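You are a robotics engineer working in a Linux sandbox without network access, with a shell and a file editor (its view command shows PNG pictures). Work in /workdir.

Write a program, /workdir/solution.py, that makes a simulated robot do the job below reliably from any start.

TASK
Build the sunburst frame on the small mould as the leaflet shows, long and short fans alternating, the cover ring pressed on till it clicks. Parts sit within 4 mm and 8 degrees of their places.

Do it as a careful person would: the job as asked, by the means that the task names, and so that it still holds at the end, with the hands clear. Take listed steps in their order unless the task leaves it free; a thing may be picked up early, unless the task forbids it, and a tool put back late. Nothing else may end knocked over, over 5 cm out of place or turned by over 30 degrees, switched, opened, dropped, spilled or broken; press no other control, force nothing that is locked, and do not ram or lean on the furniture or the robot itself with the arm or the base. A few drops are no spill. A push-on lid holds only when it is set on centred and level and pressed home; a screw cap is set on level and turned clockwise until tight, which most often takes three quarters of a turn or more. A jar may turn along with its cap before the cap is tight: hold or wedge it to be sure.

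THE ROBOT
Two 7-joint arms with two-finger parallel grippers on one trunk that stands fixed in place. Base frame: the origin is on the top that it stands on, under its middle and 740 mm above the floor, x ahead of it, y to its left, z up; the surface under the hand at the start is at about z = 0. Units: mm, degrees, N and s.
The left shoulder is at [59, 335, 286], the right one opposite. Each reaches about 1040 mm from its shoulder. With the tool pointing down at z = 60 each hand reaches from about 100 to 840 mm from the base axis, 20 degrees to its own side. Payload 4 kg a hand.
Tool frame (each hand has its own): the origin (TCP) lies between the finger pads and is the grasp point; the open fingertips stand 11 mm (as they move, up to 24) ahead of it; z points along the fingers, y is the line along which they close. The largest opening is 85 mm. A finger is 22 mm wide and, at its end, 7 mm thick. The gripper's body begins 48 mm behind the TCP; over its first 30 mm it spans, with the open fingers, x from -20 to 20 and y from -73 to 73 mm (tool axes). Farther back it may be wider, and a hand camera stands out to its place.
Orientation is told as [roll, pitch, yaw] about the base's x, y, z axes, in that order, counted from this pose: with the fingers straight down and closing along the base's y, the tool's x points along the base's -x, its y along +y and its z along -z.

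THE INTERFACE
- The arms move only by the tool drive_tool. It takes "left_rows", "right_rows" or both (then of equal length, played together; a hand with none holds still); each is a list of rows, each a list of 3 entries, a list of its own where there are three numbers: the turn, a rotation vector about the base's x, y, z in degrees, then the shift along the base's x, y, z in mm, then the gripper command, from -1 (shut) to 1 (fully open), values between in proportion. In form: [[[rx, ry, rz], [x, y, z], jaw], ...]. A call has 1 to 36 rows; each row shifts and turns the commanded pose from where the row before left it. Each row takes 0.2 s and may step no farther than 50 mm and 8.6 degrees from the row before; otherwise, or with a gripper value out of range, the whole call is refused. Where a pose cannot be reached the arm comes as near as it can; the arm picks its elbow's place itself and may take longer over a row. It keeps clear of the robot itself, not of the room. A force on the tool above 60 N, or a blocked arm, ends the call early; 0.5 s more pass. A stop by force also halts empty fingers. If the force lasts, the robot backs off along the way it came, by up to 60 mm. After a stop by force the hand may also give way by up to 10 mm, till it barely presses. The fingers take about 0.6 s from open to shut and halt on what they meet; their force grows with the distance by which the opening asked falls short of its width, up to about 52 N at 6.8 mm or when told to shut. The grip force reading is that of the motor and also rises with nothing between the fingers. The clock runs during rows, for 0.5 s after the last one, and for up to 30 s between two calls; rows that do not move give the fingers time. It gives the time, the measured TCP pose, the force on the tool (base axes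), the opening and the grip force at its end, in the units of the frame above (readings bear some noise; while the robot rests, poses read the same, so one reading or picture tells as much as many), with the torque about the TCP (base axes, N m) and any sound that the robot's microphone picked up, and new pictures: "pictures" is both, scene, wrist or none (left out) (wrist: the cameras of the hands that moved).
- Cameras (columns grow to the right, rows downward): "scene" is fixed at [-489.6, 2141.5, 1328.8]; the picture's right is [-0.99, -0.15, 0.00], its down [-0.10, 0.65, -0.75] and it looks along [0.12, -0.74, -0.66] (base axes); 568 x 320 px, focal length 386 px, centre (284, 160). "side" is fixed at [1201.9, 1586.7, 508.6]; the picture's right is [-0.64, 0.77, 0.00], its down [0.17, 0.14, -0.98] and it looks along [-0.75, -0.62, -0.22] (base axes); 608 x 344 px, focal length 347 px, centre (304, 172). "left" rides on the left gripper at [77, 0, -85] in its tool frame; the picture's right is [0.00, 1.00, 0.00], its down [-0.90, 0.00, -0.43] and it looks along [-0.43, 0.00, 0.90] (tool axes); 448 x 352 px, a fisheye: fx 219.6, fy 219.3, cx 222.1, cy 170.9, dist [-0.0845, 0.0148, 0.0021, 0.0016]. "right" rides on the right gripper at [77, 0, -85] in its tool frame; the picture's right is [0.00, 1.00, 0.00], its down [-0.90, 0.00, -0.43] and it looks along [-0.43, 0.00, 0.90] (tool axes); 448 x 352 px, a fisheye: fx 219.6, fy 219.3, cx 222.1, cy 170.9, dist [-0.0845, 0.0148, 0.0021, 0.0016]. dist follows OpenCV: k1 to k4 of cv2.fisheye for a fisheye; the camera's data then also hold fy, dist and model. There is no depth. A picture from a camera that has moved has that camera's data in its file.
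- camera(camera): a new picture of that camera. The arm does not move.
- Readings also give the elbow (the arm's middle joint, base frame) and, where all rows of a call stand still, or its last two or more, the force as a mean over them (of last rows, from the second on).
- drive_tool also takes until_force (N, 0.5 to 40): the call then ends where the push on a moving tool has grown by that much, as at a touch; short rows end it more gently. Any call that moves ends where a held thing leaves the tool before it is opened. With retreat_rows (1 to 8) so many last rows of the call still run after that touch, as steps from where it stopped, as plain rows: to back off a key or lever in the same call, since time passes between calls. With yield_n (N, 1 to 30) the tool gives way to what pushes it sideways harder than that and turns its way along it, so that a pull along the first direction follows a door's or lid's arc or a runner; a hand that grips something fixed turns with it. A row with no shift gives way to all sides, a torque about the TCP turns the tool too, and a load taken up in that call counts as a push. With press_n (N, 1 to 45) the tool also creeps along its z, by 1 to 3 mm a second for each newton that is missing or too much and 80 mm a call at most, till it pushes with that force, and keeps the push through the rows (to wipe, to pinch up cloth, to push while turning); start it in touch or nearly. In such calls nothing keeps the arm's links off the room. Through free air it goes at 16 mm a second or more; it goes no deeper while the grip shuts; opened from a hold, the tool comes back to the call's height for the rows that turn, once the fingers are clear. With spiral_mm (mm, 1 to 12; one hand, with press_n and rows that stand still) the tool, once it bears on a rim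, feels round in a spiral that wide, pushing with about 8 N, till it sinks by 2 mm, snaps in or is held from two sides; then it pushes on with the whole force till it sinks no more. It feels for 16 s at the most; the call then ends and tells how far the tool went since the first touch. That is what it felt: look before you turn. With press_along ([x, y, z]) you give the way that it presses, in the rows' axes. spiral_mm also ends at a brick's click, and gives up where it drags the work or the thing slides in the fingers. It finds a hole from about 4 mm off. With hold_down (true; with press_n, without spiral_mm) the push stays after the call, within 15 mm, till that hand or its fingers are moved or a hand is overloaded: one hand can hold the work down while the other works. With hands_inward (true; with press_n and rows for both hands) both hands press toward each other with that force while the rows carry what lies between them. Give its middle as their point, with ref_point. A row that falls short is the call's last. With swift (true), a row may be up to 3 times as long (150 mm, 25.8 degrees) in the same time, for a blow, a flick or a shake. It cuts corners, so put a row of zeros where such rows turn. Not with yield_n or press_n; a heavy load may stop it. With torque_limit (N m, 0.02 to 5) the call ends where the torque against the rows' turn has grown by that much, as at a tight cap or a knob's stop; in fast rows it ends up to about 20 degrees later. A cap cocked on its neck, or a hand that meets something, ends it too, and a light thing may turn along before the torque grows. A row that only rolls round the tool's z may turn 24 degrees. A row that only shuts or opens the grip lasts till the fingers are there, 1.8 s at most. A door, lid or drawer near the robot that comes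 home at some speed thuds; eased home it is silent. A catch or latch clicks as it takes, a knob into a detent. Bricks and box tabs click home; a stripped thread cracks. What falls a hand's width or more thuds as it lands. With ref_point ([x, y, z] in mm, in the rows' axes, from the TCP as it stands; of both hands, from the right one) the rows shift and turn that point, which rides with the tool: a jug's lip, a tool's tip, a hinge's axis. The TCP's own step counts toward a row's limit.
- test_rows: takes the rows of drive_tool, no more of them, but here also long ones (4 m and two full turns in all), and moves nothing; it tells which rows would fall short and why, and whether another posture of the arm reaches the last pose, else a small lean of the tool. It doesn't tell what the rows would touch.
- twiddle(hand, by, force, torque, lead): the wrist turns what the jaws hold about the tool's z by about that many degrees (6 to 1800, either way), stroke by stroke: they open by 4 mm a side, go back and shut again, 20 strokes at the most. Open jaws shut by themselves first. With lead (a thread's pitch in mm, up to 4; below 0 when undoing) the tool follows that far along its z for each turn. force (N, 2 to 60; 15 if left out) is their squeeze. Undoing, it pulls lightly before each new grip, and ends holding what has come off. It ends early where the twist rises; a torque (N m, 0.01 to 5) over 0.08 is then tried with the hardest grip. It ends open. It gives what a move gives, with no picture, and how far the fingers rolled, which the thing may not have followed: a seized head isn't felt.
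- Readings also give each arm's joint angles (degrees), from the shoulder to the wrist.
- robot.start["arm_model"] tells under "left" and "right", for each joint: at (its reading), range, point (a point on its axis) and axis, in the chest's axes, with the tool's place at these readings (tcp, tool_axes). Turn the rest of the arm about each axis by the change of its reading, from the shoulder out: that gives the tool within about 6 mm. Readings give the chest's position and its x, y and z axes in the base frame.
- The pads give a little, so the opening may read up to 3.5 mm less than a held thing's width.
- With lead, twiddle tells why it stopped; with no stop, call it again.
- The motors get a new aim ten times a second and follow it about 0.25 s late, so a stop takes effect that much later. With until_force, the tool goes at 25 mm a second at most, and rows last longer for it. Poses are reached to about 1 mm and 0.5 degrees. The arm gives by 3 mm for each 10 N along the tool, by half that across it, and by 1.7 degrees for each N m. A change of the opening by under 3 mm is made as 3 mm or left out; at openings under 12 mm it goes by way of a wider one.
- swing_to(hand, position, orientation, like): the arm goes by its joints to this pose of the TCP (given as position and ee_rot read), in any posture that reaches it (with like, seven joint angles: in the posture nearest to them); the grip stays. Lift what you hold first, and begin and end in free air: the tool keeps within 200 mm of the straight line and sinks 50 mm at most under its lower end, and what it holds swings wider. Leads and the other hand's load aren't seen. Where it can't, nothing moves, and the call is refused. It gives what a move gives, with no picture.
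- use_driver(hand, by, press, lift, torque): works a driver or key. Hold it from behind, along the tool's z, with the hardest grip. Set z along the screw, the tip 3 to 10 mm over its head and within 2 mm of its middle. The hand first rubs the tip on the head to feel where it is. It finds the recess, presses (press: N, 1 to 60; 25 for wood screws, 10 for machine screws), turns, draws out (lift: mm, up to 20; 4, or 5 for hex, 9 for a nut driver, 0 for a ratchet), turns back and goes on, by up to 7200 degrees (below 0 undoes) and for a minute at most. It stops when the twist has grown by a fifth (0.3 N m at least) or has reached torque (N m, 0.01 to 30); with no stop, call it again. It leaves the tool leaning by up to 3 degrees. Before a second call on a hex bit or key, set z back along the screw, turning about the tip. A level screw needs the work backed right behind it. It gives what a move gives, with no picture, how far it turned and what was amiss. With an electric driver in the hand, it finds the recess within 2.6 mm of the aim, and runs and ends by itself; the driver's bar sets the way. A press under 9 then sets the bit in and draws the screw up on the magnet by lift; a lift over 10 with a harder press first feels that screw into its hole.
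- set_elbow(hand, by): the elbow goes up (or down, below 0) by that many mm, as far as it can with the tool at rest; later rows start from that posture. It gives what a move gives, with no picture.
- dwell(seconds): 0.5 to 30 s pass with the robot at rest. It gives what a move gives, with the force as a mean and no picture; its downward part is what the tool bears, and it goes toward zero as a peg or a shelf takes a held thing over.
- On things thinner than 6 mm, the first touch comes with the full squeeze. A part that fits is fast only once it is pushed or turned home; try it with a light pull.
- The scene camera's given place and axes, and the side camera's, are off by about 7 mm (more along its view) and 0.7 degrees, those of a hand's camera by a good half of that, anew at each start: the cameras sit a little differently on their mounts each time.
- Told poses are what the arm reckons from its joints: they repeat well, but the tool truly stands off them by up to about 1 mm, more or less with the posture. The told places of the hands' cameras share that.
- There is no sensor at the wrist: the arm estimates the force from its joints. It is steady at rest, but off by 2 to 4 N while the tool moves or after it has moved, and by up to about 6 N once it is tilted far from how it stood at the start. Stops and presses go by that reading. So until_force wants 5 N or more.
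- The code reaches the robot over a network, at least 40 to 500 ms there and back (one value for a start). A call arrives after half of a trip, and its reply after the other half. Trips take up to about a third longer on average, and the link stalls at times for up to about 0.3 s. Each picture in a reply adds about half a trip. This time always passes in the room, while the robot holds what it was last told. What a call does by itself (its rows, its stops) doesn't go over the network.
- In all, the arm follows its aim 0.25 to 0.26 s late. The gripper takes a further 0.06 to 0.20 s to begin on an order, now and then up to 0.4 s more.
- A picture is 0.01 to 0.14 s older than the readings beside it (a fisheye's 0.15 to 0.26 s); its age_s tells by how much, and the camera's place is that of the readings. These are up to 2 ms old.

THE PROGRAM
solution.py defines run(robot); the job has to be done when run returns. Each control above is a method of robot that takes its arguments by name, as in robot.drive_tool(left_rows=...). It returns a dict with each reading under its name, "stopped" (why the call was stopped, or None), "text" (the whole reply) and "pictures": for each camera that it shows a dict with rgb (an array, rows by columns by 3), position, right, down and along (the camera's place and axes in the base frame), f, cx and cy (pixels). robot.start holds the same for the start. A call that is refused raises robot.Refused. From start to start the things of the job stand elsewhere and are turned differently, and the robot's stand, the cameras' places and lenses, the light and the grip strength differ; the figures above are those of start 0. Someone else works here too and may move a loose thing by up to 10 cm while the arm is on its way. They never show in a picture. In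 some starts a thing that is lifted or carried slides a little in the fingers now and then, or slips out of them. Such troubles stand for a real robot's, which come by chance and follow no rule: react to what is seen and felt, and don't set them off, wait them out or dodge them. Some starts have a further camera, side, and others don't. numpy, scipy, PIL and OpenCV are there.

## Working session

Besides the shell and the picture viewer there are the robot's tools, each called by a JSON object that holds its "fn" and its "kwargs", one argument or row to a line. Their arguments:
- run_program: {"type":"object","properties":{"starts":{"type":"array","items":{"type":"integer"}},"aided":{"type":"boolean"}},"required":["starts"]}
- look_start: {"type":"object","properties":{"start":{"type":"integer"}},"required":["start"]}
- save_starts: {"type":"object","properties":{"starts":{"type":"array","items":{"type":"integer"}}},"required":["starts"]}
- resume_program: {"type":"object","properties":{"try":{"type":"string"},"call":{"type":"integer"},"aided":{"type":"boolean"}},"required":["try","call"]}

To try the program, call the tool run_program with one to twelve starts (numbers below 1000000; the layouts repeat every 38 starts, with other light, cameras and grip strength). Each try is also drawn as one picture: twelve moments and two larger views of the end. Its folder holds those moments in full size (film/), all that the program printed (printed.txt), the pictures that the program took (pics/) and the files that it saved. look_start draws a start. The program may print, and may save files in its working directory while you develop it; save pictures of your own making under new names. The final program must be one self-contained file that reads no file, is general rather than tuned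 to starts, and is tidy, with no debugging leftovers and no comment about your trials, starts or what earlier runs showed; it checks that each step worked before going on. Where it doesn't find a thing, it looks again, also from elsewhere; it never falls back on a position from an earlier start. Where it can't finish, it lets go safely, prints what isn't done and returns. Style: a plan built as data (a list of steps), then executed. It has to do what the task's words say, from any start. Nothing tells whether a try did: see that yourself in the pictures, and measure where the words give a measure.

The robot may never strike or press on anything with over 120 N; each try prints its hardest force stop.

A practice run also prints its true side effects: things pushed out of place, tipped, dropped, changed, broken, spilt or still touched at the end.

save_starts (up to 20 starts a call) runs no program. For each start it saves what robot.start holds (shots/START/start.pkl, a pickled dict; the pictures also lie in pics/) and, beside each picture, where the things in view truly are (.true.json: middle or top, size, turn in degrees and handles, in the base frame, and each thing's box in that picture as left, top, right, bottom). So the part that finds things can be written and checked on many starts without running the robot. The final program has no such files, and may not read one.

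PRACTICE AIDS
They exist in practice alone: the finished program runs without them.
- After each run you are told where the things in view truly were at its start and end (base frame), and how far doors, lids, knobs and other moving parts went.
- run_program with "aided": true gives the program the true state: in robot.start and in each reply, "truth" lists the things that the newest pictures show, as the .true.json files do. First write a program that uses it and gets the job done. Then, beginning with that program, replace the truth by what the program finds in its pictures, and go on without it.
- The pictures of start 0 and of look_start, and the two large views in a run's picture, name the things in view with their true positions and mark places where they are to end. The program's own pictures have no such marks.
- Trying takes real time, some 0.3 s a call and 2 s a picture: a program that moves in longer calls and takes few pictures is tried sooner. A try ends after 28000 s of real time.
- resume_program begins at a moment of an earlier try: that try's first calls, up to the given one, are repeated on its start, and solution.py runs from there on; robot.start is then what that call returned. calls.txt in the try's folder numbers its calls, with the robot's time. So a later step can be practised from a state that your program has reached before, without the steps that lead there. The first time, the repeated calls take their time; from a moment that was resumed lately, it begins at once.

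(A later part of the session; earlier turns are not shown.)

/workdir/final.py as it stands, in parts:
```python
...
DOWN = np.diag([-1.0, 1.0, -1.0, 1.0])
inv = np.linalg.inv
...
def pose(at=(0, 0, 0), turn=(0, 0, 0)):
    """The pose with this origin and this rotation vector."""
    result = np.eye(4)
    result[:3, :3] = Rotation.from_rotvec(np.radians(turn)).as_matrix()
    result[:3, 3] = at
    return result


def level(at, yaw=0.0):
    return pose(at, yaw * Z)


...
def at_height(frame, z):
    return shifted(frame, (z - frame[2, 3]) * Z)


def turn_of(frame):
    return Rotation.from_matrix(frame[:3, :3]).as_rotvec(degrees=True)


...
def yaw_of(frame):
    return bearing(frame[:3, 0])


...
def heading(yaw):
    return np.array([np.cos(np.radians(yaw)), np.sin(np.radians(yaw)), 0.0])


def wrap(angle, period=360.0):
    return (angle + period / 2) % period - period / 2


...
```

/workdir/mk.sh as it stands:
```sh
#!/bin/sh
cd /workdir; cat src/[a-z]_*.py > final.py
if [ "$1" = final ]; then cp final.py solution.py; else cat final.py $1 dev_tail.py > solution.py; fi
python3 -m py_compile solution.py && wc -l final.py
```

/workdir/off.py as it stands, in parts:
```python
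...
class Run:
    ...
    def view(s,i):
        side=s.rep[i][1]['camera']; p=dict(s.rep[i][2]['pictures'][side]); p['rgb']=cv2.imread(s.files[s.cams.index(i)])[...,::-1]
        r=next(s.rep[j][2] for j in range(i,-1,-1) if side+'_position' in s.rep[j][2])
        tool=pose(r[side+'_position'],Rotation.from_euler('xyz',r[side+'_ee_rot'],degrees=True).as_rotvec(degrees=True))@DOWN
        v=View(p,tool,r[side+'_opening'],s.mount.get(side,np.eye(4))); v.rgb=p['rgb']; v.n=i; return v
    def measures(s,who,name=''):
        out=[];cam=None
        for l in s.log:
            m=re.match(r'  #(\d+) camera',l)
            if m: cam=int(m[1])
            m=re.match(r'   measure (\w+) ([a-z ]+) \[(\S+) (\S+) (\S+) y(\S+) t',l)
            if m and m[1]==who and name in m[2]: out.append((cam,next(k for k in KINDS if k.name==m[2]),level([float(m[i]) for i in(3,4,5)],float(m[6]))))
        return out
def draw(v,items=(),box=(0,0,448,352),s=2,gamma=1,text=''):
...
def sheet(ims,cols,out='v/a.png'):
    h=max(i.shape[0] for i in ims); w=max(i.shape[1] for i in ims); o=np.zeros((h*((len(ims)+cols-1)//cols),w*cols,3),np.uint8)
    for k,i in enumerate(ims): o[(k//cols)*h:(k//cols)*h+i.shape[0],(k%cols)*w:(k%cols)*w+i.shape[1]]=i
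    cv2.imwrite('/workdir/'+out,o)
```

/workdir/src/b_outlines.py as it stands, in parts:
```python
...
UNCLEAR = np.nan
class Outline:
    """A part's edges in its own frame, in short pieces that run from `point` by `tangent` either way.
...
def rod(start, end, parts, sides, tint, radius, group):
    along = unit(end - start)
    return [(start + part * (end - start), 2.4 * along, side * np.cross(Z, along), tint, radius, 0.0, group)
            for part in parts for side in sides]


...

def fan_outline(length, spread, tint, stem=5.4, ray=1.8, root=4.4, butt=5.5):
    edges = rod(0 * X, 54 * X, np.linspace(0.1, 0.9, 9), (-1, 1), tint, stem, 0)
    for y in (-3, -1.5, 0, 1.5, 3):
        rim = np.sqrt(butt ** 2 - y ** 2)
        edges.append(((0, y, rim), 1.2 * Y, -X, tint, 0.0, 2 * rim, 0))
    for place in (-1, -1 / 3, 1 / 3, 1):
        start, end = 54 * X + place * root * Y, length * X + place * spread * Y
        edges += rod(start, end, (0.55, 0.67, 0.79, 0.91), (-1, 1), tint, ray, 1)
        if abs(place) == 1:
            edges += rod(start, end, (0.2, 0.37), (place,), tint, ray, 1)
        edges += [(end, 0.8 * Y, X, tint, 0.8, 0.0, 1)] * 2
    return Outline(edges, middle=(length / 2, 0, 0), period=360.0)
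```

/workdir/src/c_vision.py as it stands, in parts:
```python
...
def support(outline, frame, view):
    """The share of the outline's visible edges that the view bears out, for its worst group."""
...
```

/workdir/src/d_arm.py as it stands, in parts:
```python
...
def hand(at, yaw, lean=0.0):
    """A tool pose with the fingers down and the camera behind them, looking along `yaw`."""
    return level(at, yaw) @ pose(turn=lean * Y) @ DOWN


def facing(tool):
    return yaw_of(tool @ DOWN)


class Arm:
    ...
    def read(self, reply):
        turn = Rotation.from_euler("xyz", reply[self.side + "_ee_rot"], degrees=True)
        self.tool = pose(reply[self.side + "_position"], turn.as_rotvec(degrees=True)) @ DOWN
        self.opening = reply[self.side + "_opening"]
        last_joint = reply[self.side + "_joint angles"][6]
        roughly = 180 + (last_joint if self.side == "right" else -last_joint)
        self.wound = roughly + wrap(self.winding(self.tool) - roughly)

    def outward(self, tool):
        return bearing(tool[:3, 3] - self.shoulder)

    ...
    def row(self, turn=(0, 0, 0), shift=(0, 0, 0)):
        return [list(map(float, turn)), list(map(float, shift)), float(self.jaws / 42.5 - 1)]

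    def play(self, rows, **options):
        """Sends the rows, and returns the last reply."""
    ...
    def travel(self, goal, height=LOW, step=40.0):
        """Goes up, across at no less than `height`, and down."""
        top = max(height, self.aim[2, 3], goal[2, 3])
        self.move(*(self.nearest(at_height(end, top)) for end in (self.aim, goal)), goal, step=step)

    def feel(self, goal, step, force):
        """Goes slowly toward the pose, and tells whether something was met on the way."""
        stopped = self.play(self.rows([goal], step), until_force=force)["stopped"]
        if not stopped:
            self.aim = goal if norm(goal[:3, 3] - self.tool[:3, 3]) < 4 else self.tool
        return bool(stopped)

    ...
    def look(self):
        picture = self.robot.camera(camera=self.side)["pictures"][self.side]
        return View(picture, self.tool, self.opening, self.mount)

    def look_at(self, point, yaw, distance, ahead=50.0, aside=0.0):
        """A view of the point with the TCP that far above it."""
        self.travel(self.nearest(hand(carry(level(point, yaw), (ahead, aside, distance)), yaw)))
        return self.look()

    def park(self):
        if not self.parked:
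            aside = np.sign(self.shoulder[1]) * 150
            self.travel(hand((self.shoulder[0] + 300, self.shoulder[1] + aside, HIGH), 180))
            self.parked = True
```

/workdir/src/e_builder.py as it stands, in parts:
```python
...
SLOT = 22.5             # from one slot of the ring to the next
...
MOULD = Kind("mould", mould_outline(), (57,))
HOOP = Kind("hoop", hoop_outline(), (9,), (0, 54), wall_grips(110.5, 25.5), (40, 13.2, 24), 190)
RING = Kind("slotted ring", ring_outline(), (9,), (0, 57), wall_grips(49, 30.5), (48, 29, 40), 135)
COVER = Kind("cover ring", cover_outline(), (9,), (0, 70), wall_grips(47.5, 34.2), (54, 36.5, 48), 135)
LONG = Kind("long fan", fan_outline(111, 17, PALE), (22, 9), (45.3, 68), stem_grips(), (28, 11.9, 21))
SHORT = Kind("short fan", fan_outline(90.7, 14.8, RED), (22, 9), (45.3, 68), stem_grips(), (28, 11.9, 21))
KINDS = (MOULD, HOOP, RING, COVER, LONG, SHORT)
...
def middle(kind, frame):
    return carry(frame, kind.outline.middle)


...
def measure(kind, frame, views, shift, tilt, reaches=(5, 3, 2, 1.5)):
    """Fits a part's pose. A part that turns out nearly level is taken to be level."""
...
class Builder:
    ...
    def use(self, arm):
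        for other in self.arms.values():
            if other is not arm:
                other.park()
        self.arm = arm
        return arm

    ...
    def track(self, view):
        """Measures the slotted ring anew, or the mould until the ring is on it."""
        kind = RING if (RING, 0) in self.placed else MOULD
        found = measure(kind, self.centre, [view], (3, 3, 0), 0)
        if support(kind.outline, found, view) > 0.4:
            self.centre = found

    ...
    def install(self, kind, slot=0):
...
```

View /workdir/v/a.png

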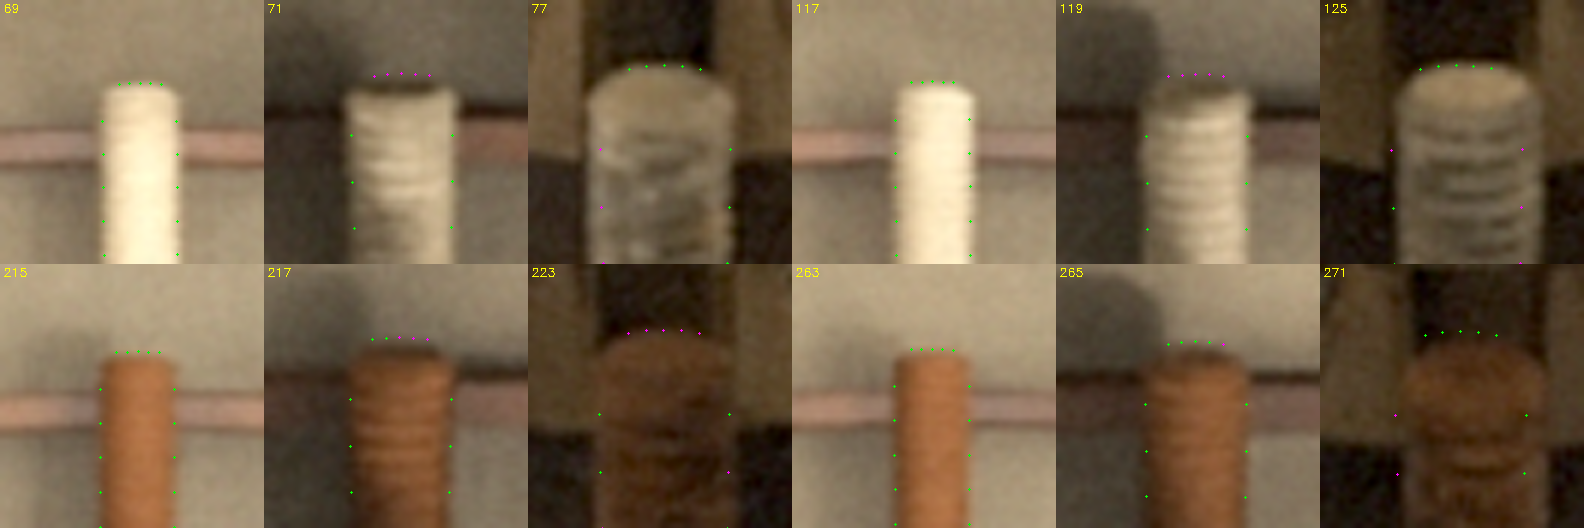

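```bash
cd /workdir && sed -i 's/def fan_outline(length, spread, tint, stem=5.4, ray=1.8, root=4.4, butt=5.5)/def fan_outline(length, spread, tint, stem=5.7, ray=1.9, root=4.5, butt=5.5)/' src/b_outlines.py && sed -i 's/fan_outline(111, 17, PALE)/fan_outline(111.2, 17, PALE)/; s/fan_outline(90.7, 14.8, RED)/fan_outline(91, 14.8, RED)/' src/e_builder.py && cat > ev1.py <<'E'
from off import *
def toolof(rep,side='left'): return pose(rep[side+'_position'],Rotation.from_euler('xyz',rep[side+'_ee_rot'],degrees=True).as_rotvec(degrees=True))@DOWN
def main(r):
    F=r.measures('find','fan'); P=r.measures('put','fan'); C=r.measures('check','fan'); T={n:f for n,k,f in r.measures('track')}
    for (n,k,f),(m,_,_),(c,_,fc) in zip(F,P,C):
        vs=[r.view(n-2),r.view(n)]; f=measure(k,f,vs,(3,3,3),3)
        v=r.view(m); ff=v.tool@inv(toolof(r.rep[n+3][2]))@f
        g=measure(k,ff,[v],(2,.3,1),2); d=inv(ff)@g
        vc=r.view(c); ring=T[c]; a=yaw_of(ring)+SLOT*round(wrap(yaw_of(fc)-yaw_of(ring))/SLOT)
        seat=lambda a:at_height(level(ring[:3,3]+45.3*heading(a),a),68)
        h=measure(k,seat(a),[vc],(3,1,1),1); e=inv(seat(a))@h
        neg=[support(k.outline,measure(k,seat(a+b),[vc],(3,1,1),1),vc) for b in(-22.5,22.5,45)]
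        print(k.name[:5],f[:3,3].round(1),[round(float(support(k.outline,f,x)),2) for x in vs],'hand',d[:3,3].round(1),turn_of(d).round(1)[2],round(support(k.outline,g,v),2),'slot',(middle(k,e)-k.outline.middle).round(1),turn_of(e).round(1)[2],round(support(k.outline,h,vc),2),'neg',np.round(neg,2))
if __name__=='__main__': main(Run(9))
E
python3 ev1.py
```

```text
long  [518.2 160.7  26.3] [0.8, 0.92] hand [-1.5 -0.2 -2.6] 0.2 0.25 slot [-2.  -0.8  0.2] -0.4 0.61 neg [0.21 0.17 0.07]
long  [560.2 160.2  21.8] [0.84, 0.76] hand [-0.8 -0.   0.5] -0.4 0.82 slot [-2.   0.1  0.1] 1.0 0.59 neg [0.26 0.11 0.02]
long  [601.8 160.5  21.5] [0.96, 0.76] hand [-0.9  0.9  1. ] -1.1 0.42 slot [-1.7  0.1  0.1] -0.8 0.52 neg [0.04 0.14 0.02]
long  [644.  160.4  21.4] [0.8, 0.76] hand [-0.7  1.4  0.4] -1.2 0.83 slot [-2.   0.7  0. ] -0.2 0.59 neg [0.08 0.17 0.02]
long  [686.2 160.4  21.8] [0.8, 0.76] hand [0.  0.2 0.1] -0.4 0.2 slot [ 2.3 -0.1  0.3] 0.5 0.64 neg [0.04 0.26 0.09]
long  [728.  160.3  21.5] [0.88, 0.76] hand [0.5 0.8 0.5] -0.8 0.08 slot [-1.4 -0.2  0. ] 0.6 0.33 neg [0.05 0.05 0.04]
long  [475.8 160.3  22.1] [0.96, 0.76] hand [0.2 0.  0.1] 0.1 0.33 slot [-2.2 -0.   0.7] 0.3 0.73 neg [0.05 0.1  0.04]
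long  [433.7 160.3  26.5] [0.96, 0.88] hand [-2.3 -0.4  0.9] 0.3 0.42 slot [-2.2  1.5  0.1] 3.4 0.68 neg [0.04 0.17 0.5 ]
short [559.6 300.3  21.7] [0.93, 0.91] hand [ 1.   1.  -0.2] -1.2 0.76 slot [ 1.2 -0.5 -0.8] 3.2 0.64 neg [0.14 0.03 0.02]
short [475.7 300.3  21.6] [0.91, 0.91] hand [0.8 1.1 0. ] -1.0 0.59 slot [ 1.4 -0.1 -1.1] 0.8 0.48 neg [0.08 0.16 0.02]
short [433.7 299.9  21.4] [0.96, 0.8] hand [ 1.1 -0.5  0.2] 0.7 0.47 slot [ 1.2 -0.5 -1. ] 1.1 0.56 neg [0.05 0.05 0.02]
short [517.8 300.3  21.3] [0.91, 0.88] hand [-0.3 -0.7  0.2] 0.8 0.35 slot [ 1.2  0.1 -1.3] -2.4 0.6 neg [0.09 0.08 0.02]
short [601.8 300.1  21.7] [0.89, 0.92] hand [ 0.1 -1.1  0.4] 1.5 0.53 slot [ 1.  -1.8  0.2] -0.5 0.8 neg [0.08 0.04 0.02]
short [643.9 300.1  21.8] [0.91, 0.8] hand [1.3 0.3 0.2] -0.4 0.6 slot [ 1.5 -0.3  0.2] 0.5 0.76 neg [0.04 0.03 0.02]
short [685.7 300.3  21.7] [0.91, 0.92] hand [ 0.9  0.2 -0.2] -0.3 0.56 slot [ 1.3  0.7 -0.1] -2.5 0.6 neg [0.04 0.03 0.02]
short [727.6 300.5  21.5] [0.93, 0.93] hand [ 0.7  0.9 -0.4] -1.1 0.56 slot [1.3 0.3 0.2] 0.0 0.56 neg [0.04 0.03 0.8 ]
```

```bash
cd /workdir && python3 - <<'E'
p='src/b_outlines.py'; s=open(p).read()
s=s[:s.index('def fan_outline')]+'''def fan_outline(length, spread, tint, held=False, stem=5.7, ray=1.9, root=4.5):
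    edges = rod(0 * X, 54 * X, np.linspace(0.1, 0.9, 9), (-1, 1), tint, stem, 0)
    for y in (-3, -1.5, 0, 1.5, 3):
        rim = np.sqrt(stem ** 2 - y ** 2)
        edges.append(((0, y, rim), 1.2 * Y, -X, tint, 0.0, 2 * rim if held else UNCLEAR, 0))
    for place in (-1, -1 / 3, 1 / 3, 1):
        start, end = 54 * X + place * root * Y, length * X + place * spread * Y
        edges += rod(start, end, (0.55, 0.67, 0.79, 0.91), (-1, 1), tint, ray, 1)
        if abs(place) == 1:
            edges += rod(start, end, (0.2, 0.37), (place,), tint, ray, 1)
        edges += [(end, 0.8 * Y, X, tint, 0.8, 0.0, 1)] * 2
    return Outline(edges, middle=(length / 2, 0, 0), period=360.0)


'''
open(p,'w').write(s)
E
python3 ev1.py | cut -c1-170
cat > x_cover.py <<'E'

def run(robot):
    robot.start.setdefault('arm_model', {'left': {'point': [0, [58.9, 335.3, 0]]}, 'right': {'point': [0, [60.9, -335.3, 0]]}})
    b = Builder(robot)
    b.arms['left'].mount = pose([-1.2, -0.6, 3.9], [-0.2, 0.4, 0.18]); b.arms['right'].mount = pose([-2.8, 0.4, -5.9], [-0.55, 0.43, -0.11])
    b.arms['left'].parked = True
    b.centre = level((555.2, -20, 57), 89.6); b.placed = {(MOULD, 0), (HOOP, 0), (RING, 0)} | {(LONG if s % 2 == 0 else SHORT, s) for s in range(16)}
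    arm = b.use(b.arms['right'])
    for turn in (-135, -45, 45, 135):
        v = arm.look_at(b.centre[:3, 3], arm.outward(b.centre) + 180 + turn, 120, 100); b.track(v)
    v = arm.look_at(b.centre[:3, 3], arm.outward(b.centre) + 180, 250, 30)
    b.install(COVER)
    c = b.centre[:3, 3]; yaw = facing(arm.aim)
    arm.jaws = 80
    arm.travel(hand((c[0], c[1], 125), yaw)); arm.look()
    arm.feel(hand((c[0], c[1], 85), yaw), 2, 6); arm.look()
    for n in (15, 30, 45):
        r = arm.play([arm.row()] * 12, press_n=n); print(n, r['text'][:100], r['text'][-300:], r['right_ft_force']); arm.look()
    arm.aim = arm.tool
    for _ in range(2):
        try: arm.travel(hand((c[0], c[1], 140), yaw))
        except Setback as e: print(e)
    v = arm.look_at(c, yaw, 115); measure(COVER, b.seat(COVER, 0), [v], (3, 3, 3), 2)
    v = arm.look_at(c, yaw + 90, 160); measure(COVER, b.seat(COVER, 0), [v], (3, 3, 3), 2)
    arm.park()
E
./mk.sh x_cover.py; tail -2 runs/009_start1/calls.txt
```

```text
long  [518.  160.1  21.8] [0.96, 0.95] hand [-0.3 -0.2  0.1] 0.2 0.25 slot [ 2.6 -0.8  0.2] -0.4 0.75 neg [0.21 0.2  0.07]
long  [560.1 160.3  21.6] [0.84, 0.95] hand [ 0.5 -0.   0.2] -0.4 0.83 slot [2.  0.3 0.4] 1.3 0.8 neg [0.22 0.12 0.15]
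long  [601.8 160.6  21.4] [0.96, 0.95] hand [0.3 1.  0.7] -1.1 0.57 slot [2.6 0.1 0.5] -0.4 0.76 neg [0.09 0.11 0.07]
long  [643.9 160.5  21.3] [0.8, 0.95] hand [0.4 1.3 0.5] -1.2 0.58 slot [2.4 0.7 0.2] 0.0 0.85 neg [0.08 0.15 0.04]
long  [686.1 160.4  21.7] [0.8, 0.95] hand [-0.   0.1  0.1] -0.2 0.2 slot [ 2.3 -0.1  0.3] 0.5 0.8 neg [0.04 0.2  0.11]
long  [728.  160.3  21.5] [0.88, 0.95] hand [0.  0.7 0.5] -0.7 0.08 slot [-0.1 -0.2  0.1] 0.4 0.3 neg [0.05 0.05 0.04]
long  [475.8 160.3  21.8] [0.96, 0.95] hand [0.1 0.  0.1] 0.1 0.33 slot [ 1.5  0.1 -0.2] 0.4 0.75 neg [0.05 0.05 0.02]
long  [433.6 159.7  22.1] [0.96, 0.9] hand [ 0.2 -0.2  0.2] 0.1 0.25 slot [-0.9  1.5  0.1] 3.3 0.6 neg [0.1  0.12 0.48]
short [559.6 300.1  21.8] [0.93, 0.91] hand [0.1 1.  0.3] -1.2 0.83 slot [ 0.3 -0.6 -0.1] 3.1 0.55 neg [0.05 0.03 0.02]
short [475.7 300.2  21.7] [0.89, 0.9] hand [0.5 1.1 0.2] -1.0 0.67 slot [ 0.4 -0.1 -0.2] 0.8 0.35 neg [0.05 0.05 0.02]
short [433.7 299.9  21.3] [0.96, 0.9] hand [ 0.1 -0.4  0.1] 0.6 0.42 slot [ 0.1 -0.5 -0.1] 0.9 0.35 neg [0.05 0.05 0.02]
short [517.8 300.1  21.4] [0.91, 0.9] hand [-0.2 -0.8  0.2] 0.8 0.58 slot [-0.4  0.3 -0.3] -2.6 0.6 neg [0.05 0.05 0.02]
short [601.8 300.   21.7] [0.89, 0.9] hand [ 0.4 -1.   0.3] 1.5 0.58 slot [ 1.  -1.8  0.2] -0.5 0.75 neg [0.05 0.05 0.02]
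short [643.9 299.8  22. ] [0.91, 0.93] hand [0.3 0.6 0.4] -0.6 0.58 slot [ 1.2 -0.3  0.4] 0.5 0.7 neg [0.05 0.03 0.02]
short [685.7 300.2  21.7] [0.91, 0.93] hand [-0.2  0.2  0. ] -0.3 0.55 slot [1.1 0.7 0.1] -2.5 0.45 neg [0.05 0.03 0.02]
short [727.6 300.3  21.5] [0.93, 0.93] hand [-0.3  0.7  0. ] -1.0 0.58 slot [ 1.8  0.3 -0.2] 0.0 0.4 neg [0.05 0.03 0.85]
779 final.py
325 624.2 s camera
326 629.5 s drive_tool
```

{"fn": "resume_program", "kwargs": {
  "try": "009_start1",
  "call": 326
}}

```text
start 1: the program ran to its end; ended at 733 s after 53 calls; force stops 0; side effects: none; picture: runs/010_start1/film.png
truly, at the start (base frame, mm): outer hoop middle [528.0, -342.0, 15.0], turned 90.0 degrees; slotted ring middle [528.0, -342.0, 18.0], turned 90.0 degrees; long ray fan middle [727.0, 215.0, 22.0], turned 90.0 degrees; long ray fan middle [685.0, 215.0, 22.0], turned 90.0 degrees; long ray fan middle [643.0, 215.0, 22.0], turned 90.0 degrees; long ray fan middle [601.0, 215.0, 22.0], turned 90.0 degrees; long ray fan middle [559.0, 215.0, 22.0], turned 90.0 degrees; long ray fan middle [517.0, 215.0, 22.0], turned 90.0 degrees; long ray fan middle [475.0, 215.0, 22.0], turned 90.0 degrees; long ray fan middle [433.0, 215.0, 22.0], turned 90.0 degrees; short ray fan middle [727.0, 346.0, 22.0], turned 90.0 degrees; short ray fan middle [685.0, 346.0, 22.0], turned 90.0 degrees; short ray fan middle [643.0, 346.0, 22.0], turned 90.0 degrees; short ray fan middle [601.0, 345.0, 22.0], turned 90.0 degrees; short ray fan middle [559.0, 345.0, 22.0], turned 90.0 degrees; short ray fan middle [517.0, 345.0, 22.0], turned 90.0 degrees
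truly, at the end (base frame, mm): outer hoop middle [557.0, -22.0, 60.0], turned 90.0 degrees; slotted ring middle [557.0, -20.0, 66.0], turned 90.0 degrees; long ray fan middle [627.0, -92.0, 68.0], turned -47.0 degrees; long ray fan middle [555.0, -123.0, 68.0], turned -92.0 degrees; long ray fan middle [483.0, -93.0, 68.0], turned -135.0 degrees; long ray fan middle [452.0, -20.0, 68.0], turned -180.0 degrees; long ray fan middle [483.0, 53.0, 68.0], turned 136.0 degrees; long ray fan middle [556.0, 84.0, 68.0], turned 90.0 degrees; long ray fan middle [657.0, -20.0, 68.0], turned -1.0 degrees; long ray fan middle [627.0, 51.0, 68.0], turned 45.0 degrees; short ray fan middle [592.0, 66.0, 68.0], turned 68.0 degrees; short ray fan middle [642.0, 16.0, 68.0], turned 23.0 degrees; short ray fan middle [642.0, -55.0, 68.0], turned -22.0 degrees; short ray fan middle [591.0, -105.0, 68.0], turned -69.0 degrees; short ray fan middle [521.0, 65.0, 68.0], turned 113.0 degrees; short ray fan middle [520.0, -103.0, 68.0], turned -115.0 degrees
cover ring 0 [-0.2  0.7  0.8] [ 0.  0. -0.] 0.91
15 time: 711.0
left_position: [360.7, 484.9, 309.7]
left_ee_rot: [0.2, -0.1, 179.8]
left_ft_force: [0.2 : 78.8
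right_grasp_force: 6.1
right_joint angles: [26.1, 48.7, -11.4, 71.4, 9.9, 60.5, -16.0]
right_elbow: [344.9, -196.0, 565.1]
right joints allow a turn about the tool's z of: [200.0, -220.0]
chest position: [-0.2, 0.1, 285.8]
chest axes: [[1.0, 0.0, 0.0003], [0.0, 1.0, 0.0], [-0.0003, 0.0, 1.0]] [-3.6, -3.1, 15.0]
30 time: 713.5
left_position: [360.8, 484.9, 309.6]
left_ee_rot: [0.2, -0.1, 179.8]
left_ft_force: [0.0 45.8, -193.8, 562.9]
right joints allow a turn about the tool's z of: [200.0, -220.0]
chest position: [-0.1, 0.1, 285.8]
chest axes: [[1.0, 0.0, 0.0], [0.0, 1.0, 0.0], [0.0, 0.0, 1.0]]
heard: snap
stopped in row 6 (right hand): the held thing left the tool; the commanded pose is now the measured one [1.5, -1.8, 0.5]
45 time: 717.4
left_position: [360.5, 485.0, 309.8]
left_ee_rot: [0.2, -0.1, 179.8]
left_ft_force: [0.0 84.0
right_grasp_force: 24.4
right_joint angles: [27.2, 49.1, -10.7, 71.1, 10.3, 60.4, -16.6]
right_elbow: [345.3, -190.0, 562.0]
right joints allow a turn about the tool's z of: [200.0, -220.0]
chest position: [-0.3, 0.1, 285.8]
chest axes: [[1.0, 0.0, 0.0008], [0.0, 1.0, 0.0], [-0.0008, 0.0, 1.0]] [-13.9, -9.0, 44.2]
stopped in row 2 (right hand): the held thing left the tool; the commanded pose is now the measured one
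```

```bash
cd /workdir; cut -c1-200 runs/010_start1/log.txt | grep -v camera; python3 - <<'E'
from off import *
r=Run(10); r.mount=Run(9).mount
print(r.cams, len(r.files), 'arm_model' in r.rep[0][2])
sheet([draw(r.view(n),s=1,gamma=.8) for n in r.cams],4)
E
```

```text
  #1 t635 r n21 [576.6, 77.5, 176.7] [-0.2, 0.0, 77.6] Fz 0.6 op 85.1  
   measure track slotted ring [556.9 -19.3 57.0 y89.9 t0.0] d [ 0.7 -1.7  0. ] [0.  0.  0.3] sup 0.97
  #3 t640 r n14 [458.9, 3.0, 177.6] [0.0, 0.1, 167.3] Fz 0.1 op 85.1  
   measure track slotted ring [556.8 -19.2 57.0 y89.8 t0.0] d [0.1 0.1 0. ] [ 0.  0. -0.] sup 0.98
  #5 t644 r n14 [534.6, -116.8, 177.0] [0.1, -0.1, -102.4] Fz 1.3 op 85.1  
   measure track slotted ring [556.6 -19.6 57.0 y89.8 t0.0] d [-0.4  0.1  0. ] [0. 0. 0.] sup 0.97
  #7 t648 r n14 [653.8, -41.1, 176.7] [-0.1, 0.0, -12.3] Fz 1.2 op 85.1  
   measure track slotted ring [556.6 -19.6 57.0 y89.9 t0.0] d [ 0. -0.  0.] [0.  0.  0.1] sup 0.97
  #9 t654 r n23 [531.7, -36.2, 307.2] [0.1, 0.1, -147.3] Fz -0.3 op 85.1  
find cover ring 0
survey (450, 0, 0)
  #11 t657 r n7 [429.9, 44.9, 309.8] [-0.1, 0.1, 179.8] Fz -0.8 op 85.1  
  #13 t660 r n6 [430.0, -45.3, 309.6] [0.0, 0.0, 180.0] Fz -0.1 op 85.1  
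   detect cover ring 0.83[685.4 -206.9 9.9 y0.0 t0.0] 0.36[319.3 -176.9 9.1 y0.0 t0.0] 0.30[469.7 -66.6 5.0 y0.0 t0.0]
   detect cover ring 0.39[471.5 -54.8 2.8 y0.0 t0.0] 0.30[521.0 76.4 8.4 y0.0 t0.0] 0.33[260.4 41.8 8.9 y0.0 t0.0]
   detect long fan 0.76[514.5 -74.3 27.6 y-135.0 t0.0] 0.87[561.8 -93.3 27.7 y-91.8 t0.0] 0.74[493.7 -27.8 24.8 y-179.9 t0.0] 0.78[516.4 16.4 10.6 y135.3 t0.0] 0.83[601.6 -67.4 21.4 y-47.1 t0.0] 0.35[
   detect long fan 0.72[561.9 -83.2 26.9 y-91.9 t0.0] 0.93[561.9 48.3 26.7 y90.1 t0.0] 0.78[521.6 25.5 21.7 y135.7 t0.0] 0.26[612.0 -24.1 23.8 y-127.0 t0.0] 0.33[555.9 33.7 23.9 y-143.2 t0.0] 0.35[514
   detect short fan 0.54[505.3 -51.4 24.8 y-159.1 t0.0] 0.54[586.5 30.8 24.9 y67.7 t0.0] 0.50[538.2 -86.1 24.7 y-114.0 t0.0] 0.41[588.0 -87.8 23.8 y-69.3 t0.0] 0.26[416.3 360.9 21.7 y0.6 t0.0] 0.28[47
   detect short fan 0.61[538.6 41.2 25.2 y113.0 t0.0] 0.65[504.8 7.7 24.3 y156.7 t0.0] 0.50[537.9 -74.0 24.7 y-114.1 t0.0] 0.57[586.7 41.8 25.4 y68.0 t0.0] 0.52[507.1 -38.7 25.3 y-158.8 t0.0] 0.43[586
survey (620, 0, 0)
  #15 t665 r n7 [573.5, 25.7, 310.1] [0.0, 0.0, 180.0] Fz 0.1 op 85.1  
  #17 t668 r n5 [599.5, -45.2, 309.8] [0.0, 0.0, 180.0] Fz -0.5 op 85.1  
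   detect cover ring 0.92[686.0 -207.8 9.6 y0.0 t0.0] 0.27[506.3 -119.7 9.3 y0.0 t0.0]
   detect cover ring 0.97[685.9 -207.6 9.6 y0.0 t0.0] 0.32[330.1 -163.6 8.8 y0.0 t0.0] 0.30[479.3 89.7 10.3 y0.0 t0.0]
   detect long fan 0.76[475.7 -25.1 25.2 y-179.8 t0.0] 0.78[494.7 22.0 24.7 y135.1 t0.0] 0.85[543.6 -90.9 28.0 y-91.5 t0.0] 0.74[543.0 41.4 25.2 y90.0 t0.0] 0.78[498.0 -68.3 26.0 y-134.4 t0.0] 0.85[58
   detect long fan 0.78[472.5 -15.0 24.9 y-179.4 t0.0] 0.85[538.4 45.5 23.7 y89.5 t0.0] 0.80[573.8 25.9 10.4 y44.1 t0.0] 0.76[496.9 25.8 23.4 y135.4 t0.0] 0.88[579.3 -54.5 22.1 y-47.8 t0.0] 0.85[539.9
   detect short fan 0.61[602.6 -49.5 24.9 y-22.6 t0.0] 0.41[519.7 33.1 24.2 y113.2 t0.0] 0.63[568.0 34.2 22.0 y68.0 t0.0] 0.57[568.4 -84.3 24.6 y-68.8 t0.0] 0.52[519.9 -84.0 24.3 y-114.6 t0.0] 0.41[48
   detect short fan 0.54[599.1 8.0 23.5 y23.2 t0.0] 0.59[564.5 42.7 24.2 y67.4 t0.0] 0.61[564.5 -75.1 24.7 y-68.5 t0.0] 0.48[516.9 41.5 25.3 y113.2 t0.0] 0.50[516.5 -74.0 24.8 y-114.3 t0.0] 0.26[486.2
  #19 t674 r n12 [639.2, -226.6, 143.8] [-0.1, -0.2, -157.5] Fz 0.2 op 54.3  
   detect cover ring 0.91[686.3 -207.2 9.9 y0.0 t0.0] 0.26[564.6 -134.8 9.8 y-0.0 t0.0]
  #21 t677 r n6 [704.8, -251.6, 78.9] [0.0, 0.0, -157.5] Fz -0.4 op 54.3  
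   measure find cover ring [686.6 -207.3 9.5 y-0.0 t0.0] d [ 0.2 -0.1 -0.4] [ 0.  0. -0.] sup 0.91 0.76
take cover ring [686.6 -207.3 9.5 y-0.0 t0.0] [18.2 -43.9 34.2 y22.5 t0.0]
  #23 t679 r n2 [704.8, -250.7, 65.8] [0.0, 0.0, -157.5] Fz 1.2 op 54.3  
  #24 t681 r n6 until_force=8 [704.5, -251.1, 43.7] [0.0, 0.0, -157.5] Fz -0.6 op 54.3  
  #25 t683 r n2 [704.7, -251.2, 44.2] [0.0, 0.0, -157.5] Fz -1.1 op 36.9  
  #26 t684 r n4 [705.0, -251.4, 56.2] [0.1, 0.0, -157.5] Fz -0.8 op 36.9  
put cover ring 0 [0.0 -47.5 34.7 y22.5 t0.0]
  #27 t688 r n12 [598.1, -120.2, 159.5] [0.0, 0.0, -157.5] Fz -0.5 op 36.9  
   measure track slotted ring [557.4 -19.4 57.0 y89.8 t0.0] d [ 0.2 -0.8  0. ] [ 0.   0.  -0.1] sup 0.44
  #29 t690 r n6 [575.7, -63.1, 134.4] [0.0, 0.0, -157.5] Fz 1.5 op 36.9  
   measure put cover ring [558.3 -19.4 100.0 y0.0 t0.0] d [ 0.8 -0.2  0.3] [0. 0. 0.] sup 0.83
  #31 t692 r n2 [575.0, -63.1, 120.0] [0.0, 0.0, -157.5] Fz -0.2 op 36.9  
  #32 t695 r n10 until_force=6 [574.8, -63.3, 105.4] [0.0, 0.0, -157.5] Fz 0.9 op 36.5 stopped in row 10 (right hand): the force on the tool changed by as much as was asked; the comm {'stopped in row 
  #33 t697 r n2 [574.9, -63.3, 105.4] [0.0, 0.0, -157.5] Fz 0.6 op 48.5  
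  #34 t698 r n3 [575.2, -63.4, 120.1] [0.0, 0.0, -157.5] Fz -1.3 op 48.5  
check cover ring 0
  #35 t700 r n6 [510.7, -38.3, 172.3] [0.0, 0.0, -157.5] Fz 0.4 op 48.5  
   measure check cover ring [556.7 -19.6 70.8 y89.8 t0.0] d [-0.2  0.7  0.8] [ 0.  0. -0.] sup 0.91
  #37 t703 r n6 [557.4, -19.6, 124.8] [0.1, 0.0, -157.5] Fz 0.5 op 80.4  
  #39 t707 r n20 until_force=6 [557.9, -19.4, 102.6] [0.0, 0.0, -157.5] Fz 4.2 op 80.4 stopped in row 13 (right hand): the force on the tool changed by as much as was asked; the comm {'stopped in row 
  #41 t711 r n12 press_n=15 [558.5, -18.9, 103.1] [0.0, 0.4, -157.5] Fz 15.0 op 78.8  
  #43 t714 r n12 press_n=30 [558.6, -18.0, 102.7] [0.2, 0.1, -157.4] Fz 0.5 op 80.0 stopped in row 6 (right hand): the held thing left the tool; the commanded pose is now the meas {'heard': 'snap', 's
  #45 t717 r n12 press_n=45 [558.1, -15.6, 99.6] [0.8, 0.5, -157.3] Fz 44.2 op 84.0  
  #47 t719 r n5 [557.3, -15.2, 102.3] [-0.1, 0.2, -157.2] Fz 0.4 op 80.0 stopped in row 2 (right hand): the held thing left the tool; the commanded pose is now the meas {'stopped in row 2 (right hand)
  #48 t721 r n4 [557.0, -18.8, 139.7] [0.3, 0.0, -157.6] Fz 0.5 op 80.0  
  #49 t723 r n5 [511.0, -38.5, 171.4] [0.3, 0.0, -157.6] Fz -1.4 op 80.0  
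   measure run cover ring [557.0 -19.1 69.4 y89.8 t0.0] d [ 0.3  0.4 -0.6] [ 0.  0. -0.] sup 0.91
  #51 t727 r n15 [575.6, -66.1, 216.4] [0.0, 0.0, -67.3] Fz 0.4 op 80.0  
   measure run cover ring [557.1 -19.1 70.0 y89.8 t0.0] d [ 0.3  0.3 -0. ] [0. 0. 0.] sup 0.89
  #53 t733 r n19 [363.4, -484.4, 309.7] [0.2, -0.2, -179.9] Fz -0.3 op 80.0  
[2, 4, 6, 8, 10, 12, 14, 16, 18, 20, 22, 28, 30, 36, 38, 40, 42, 44, 46, 50, 52] 21 True
```

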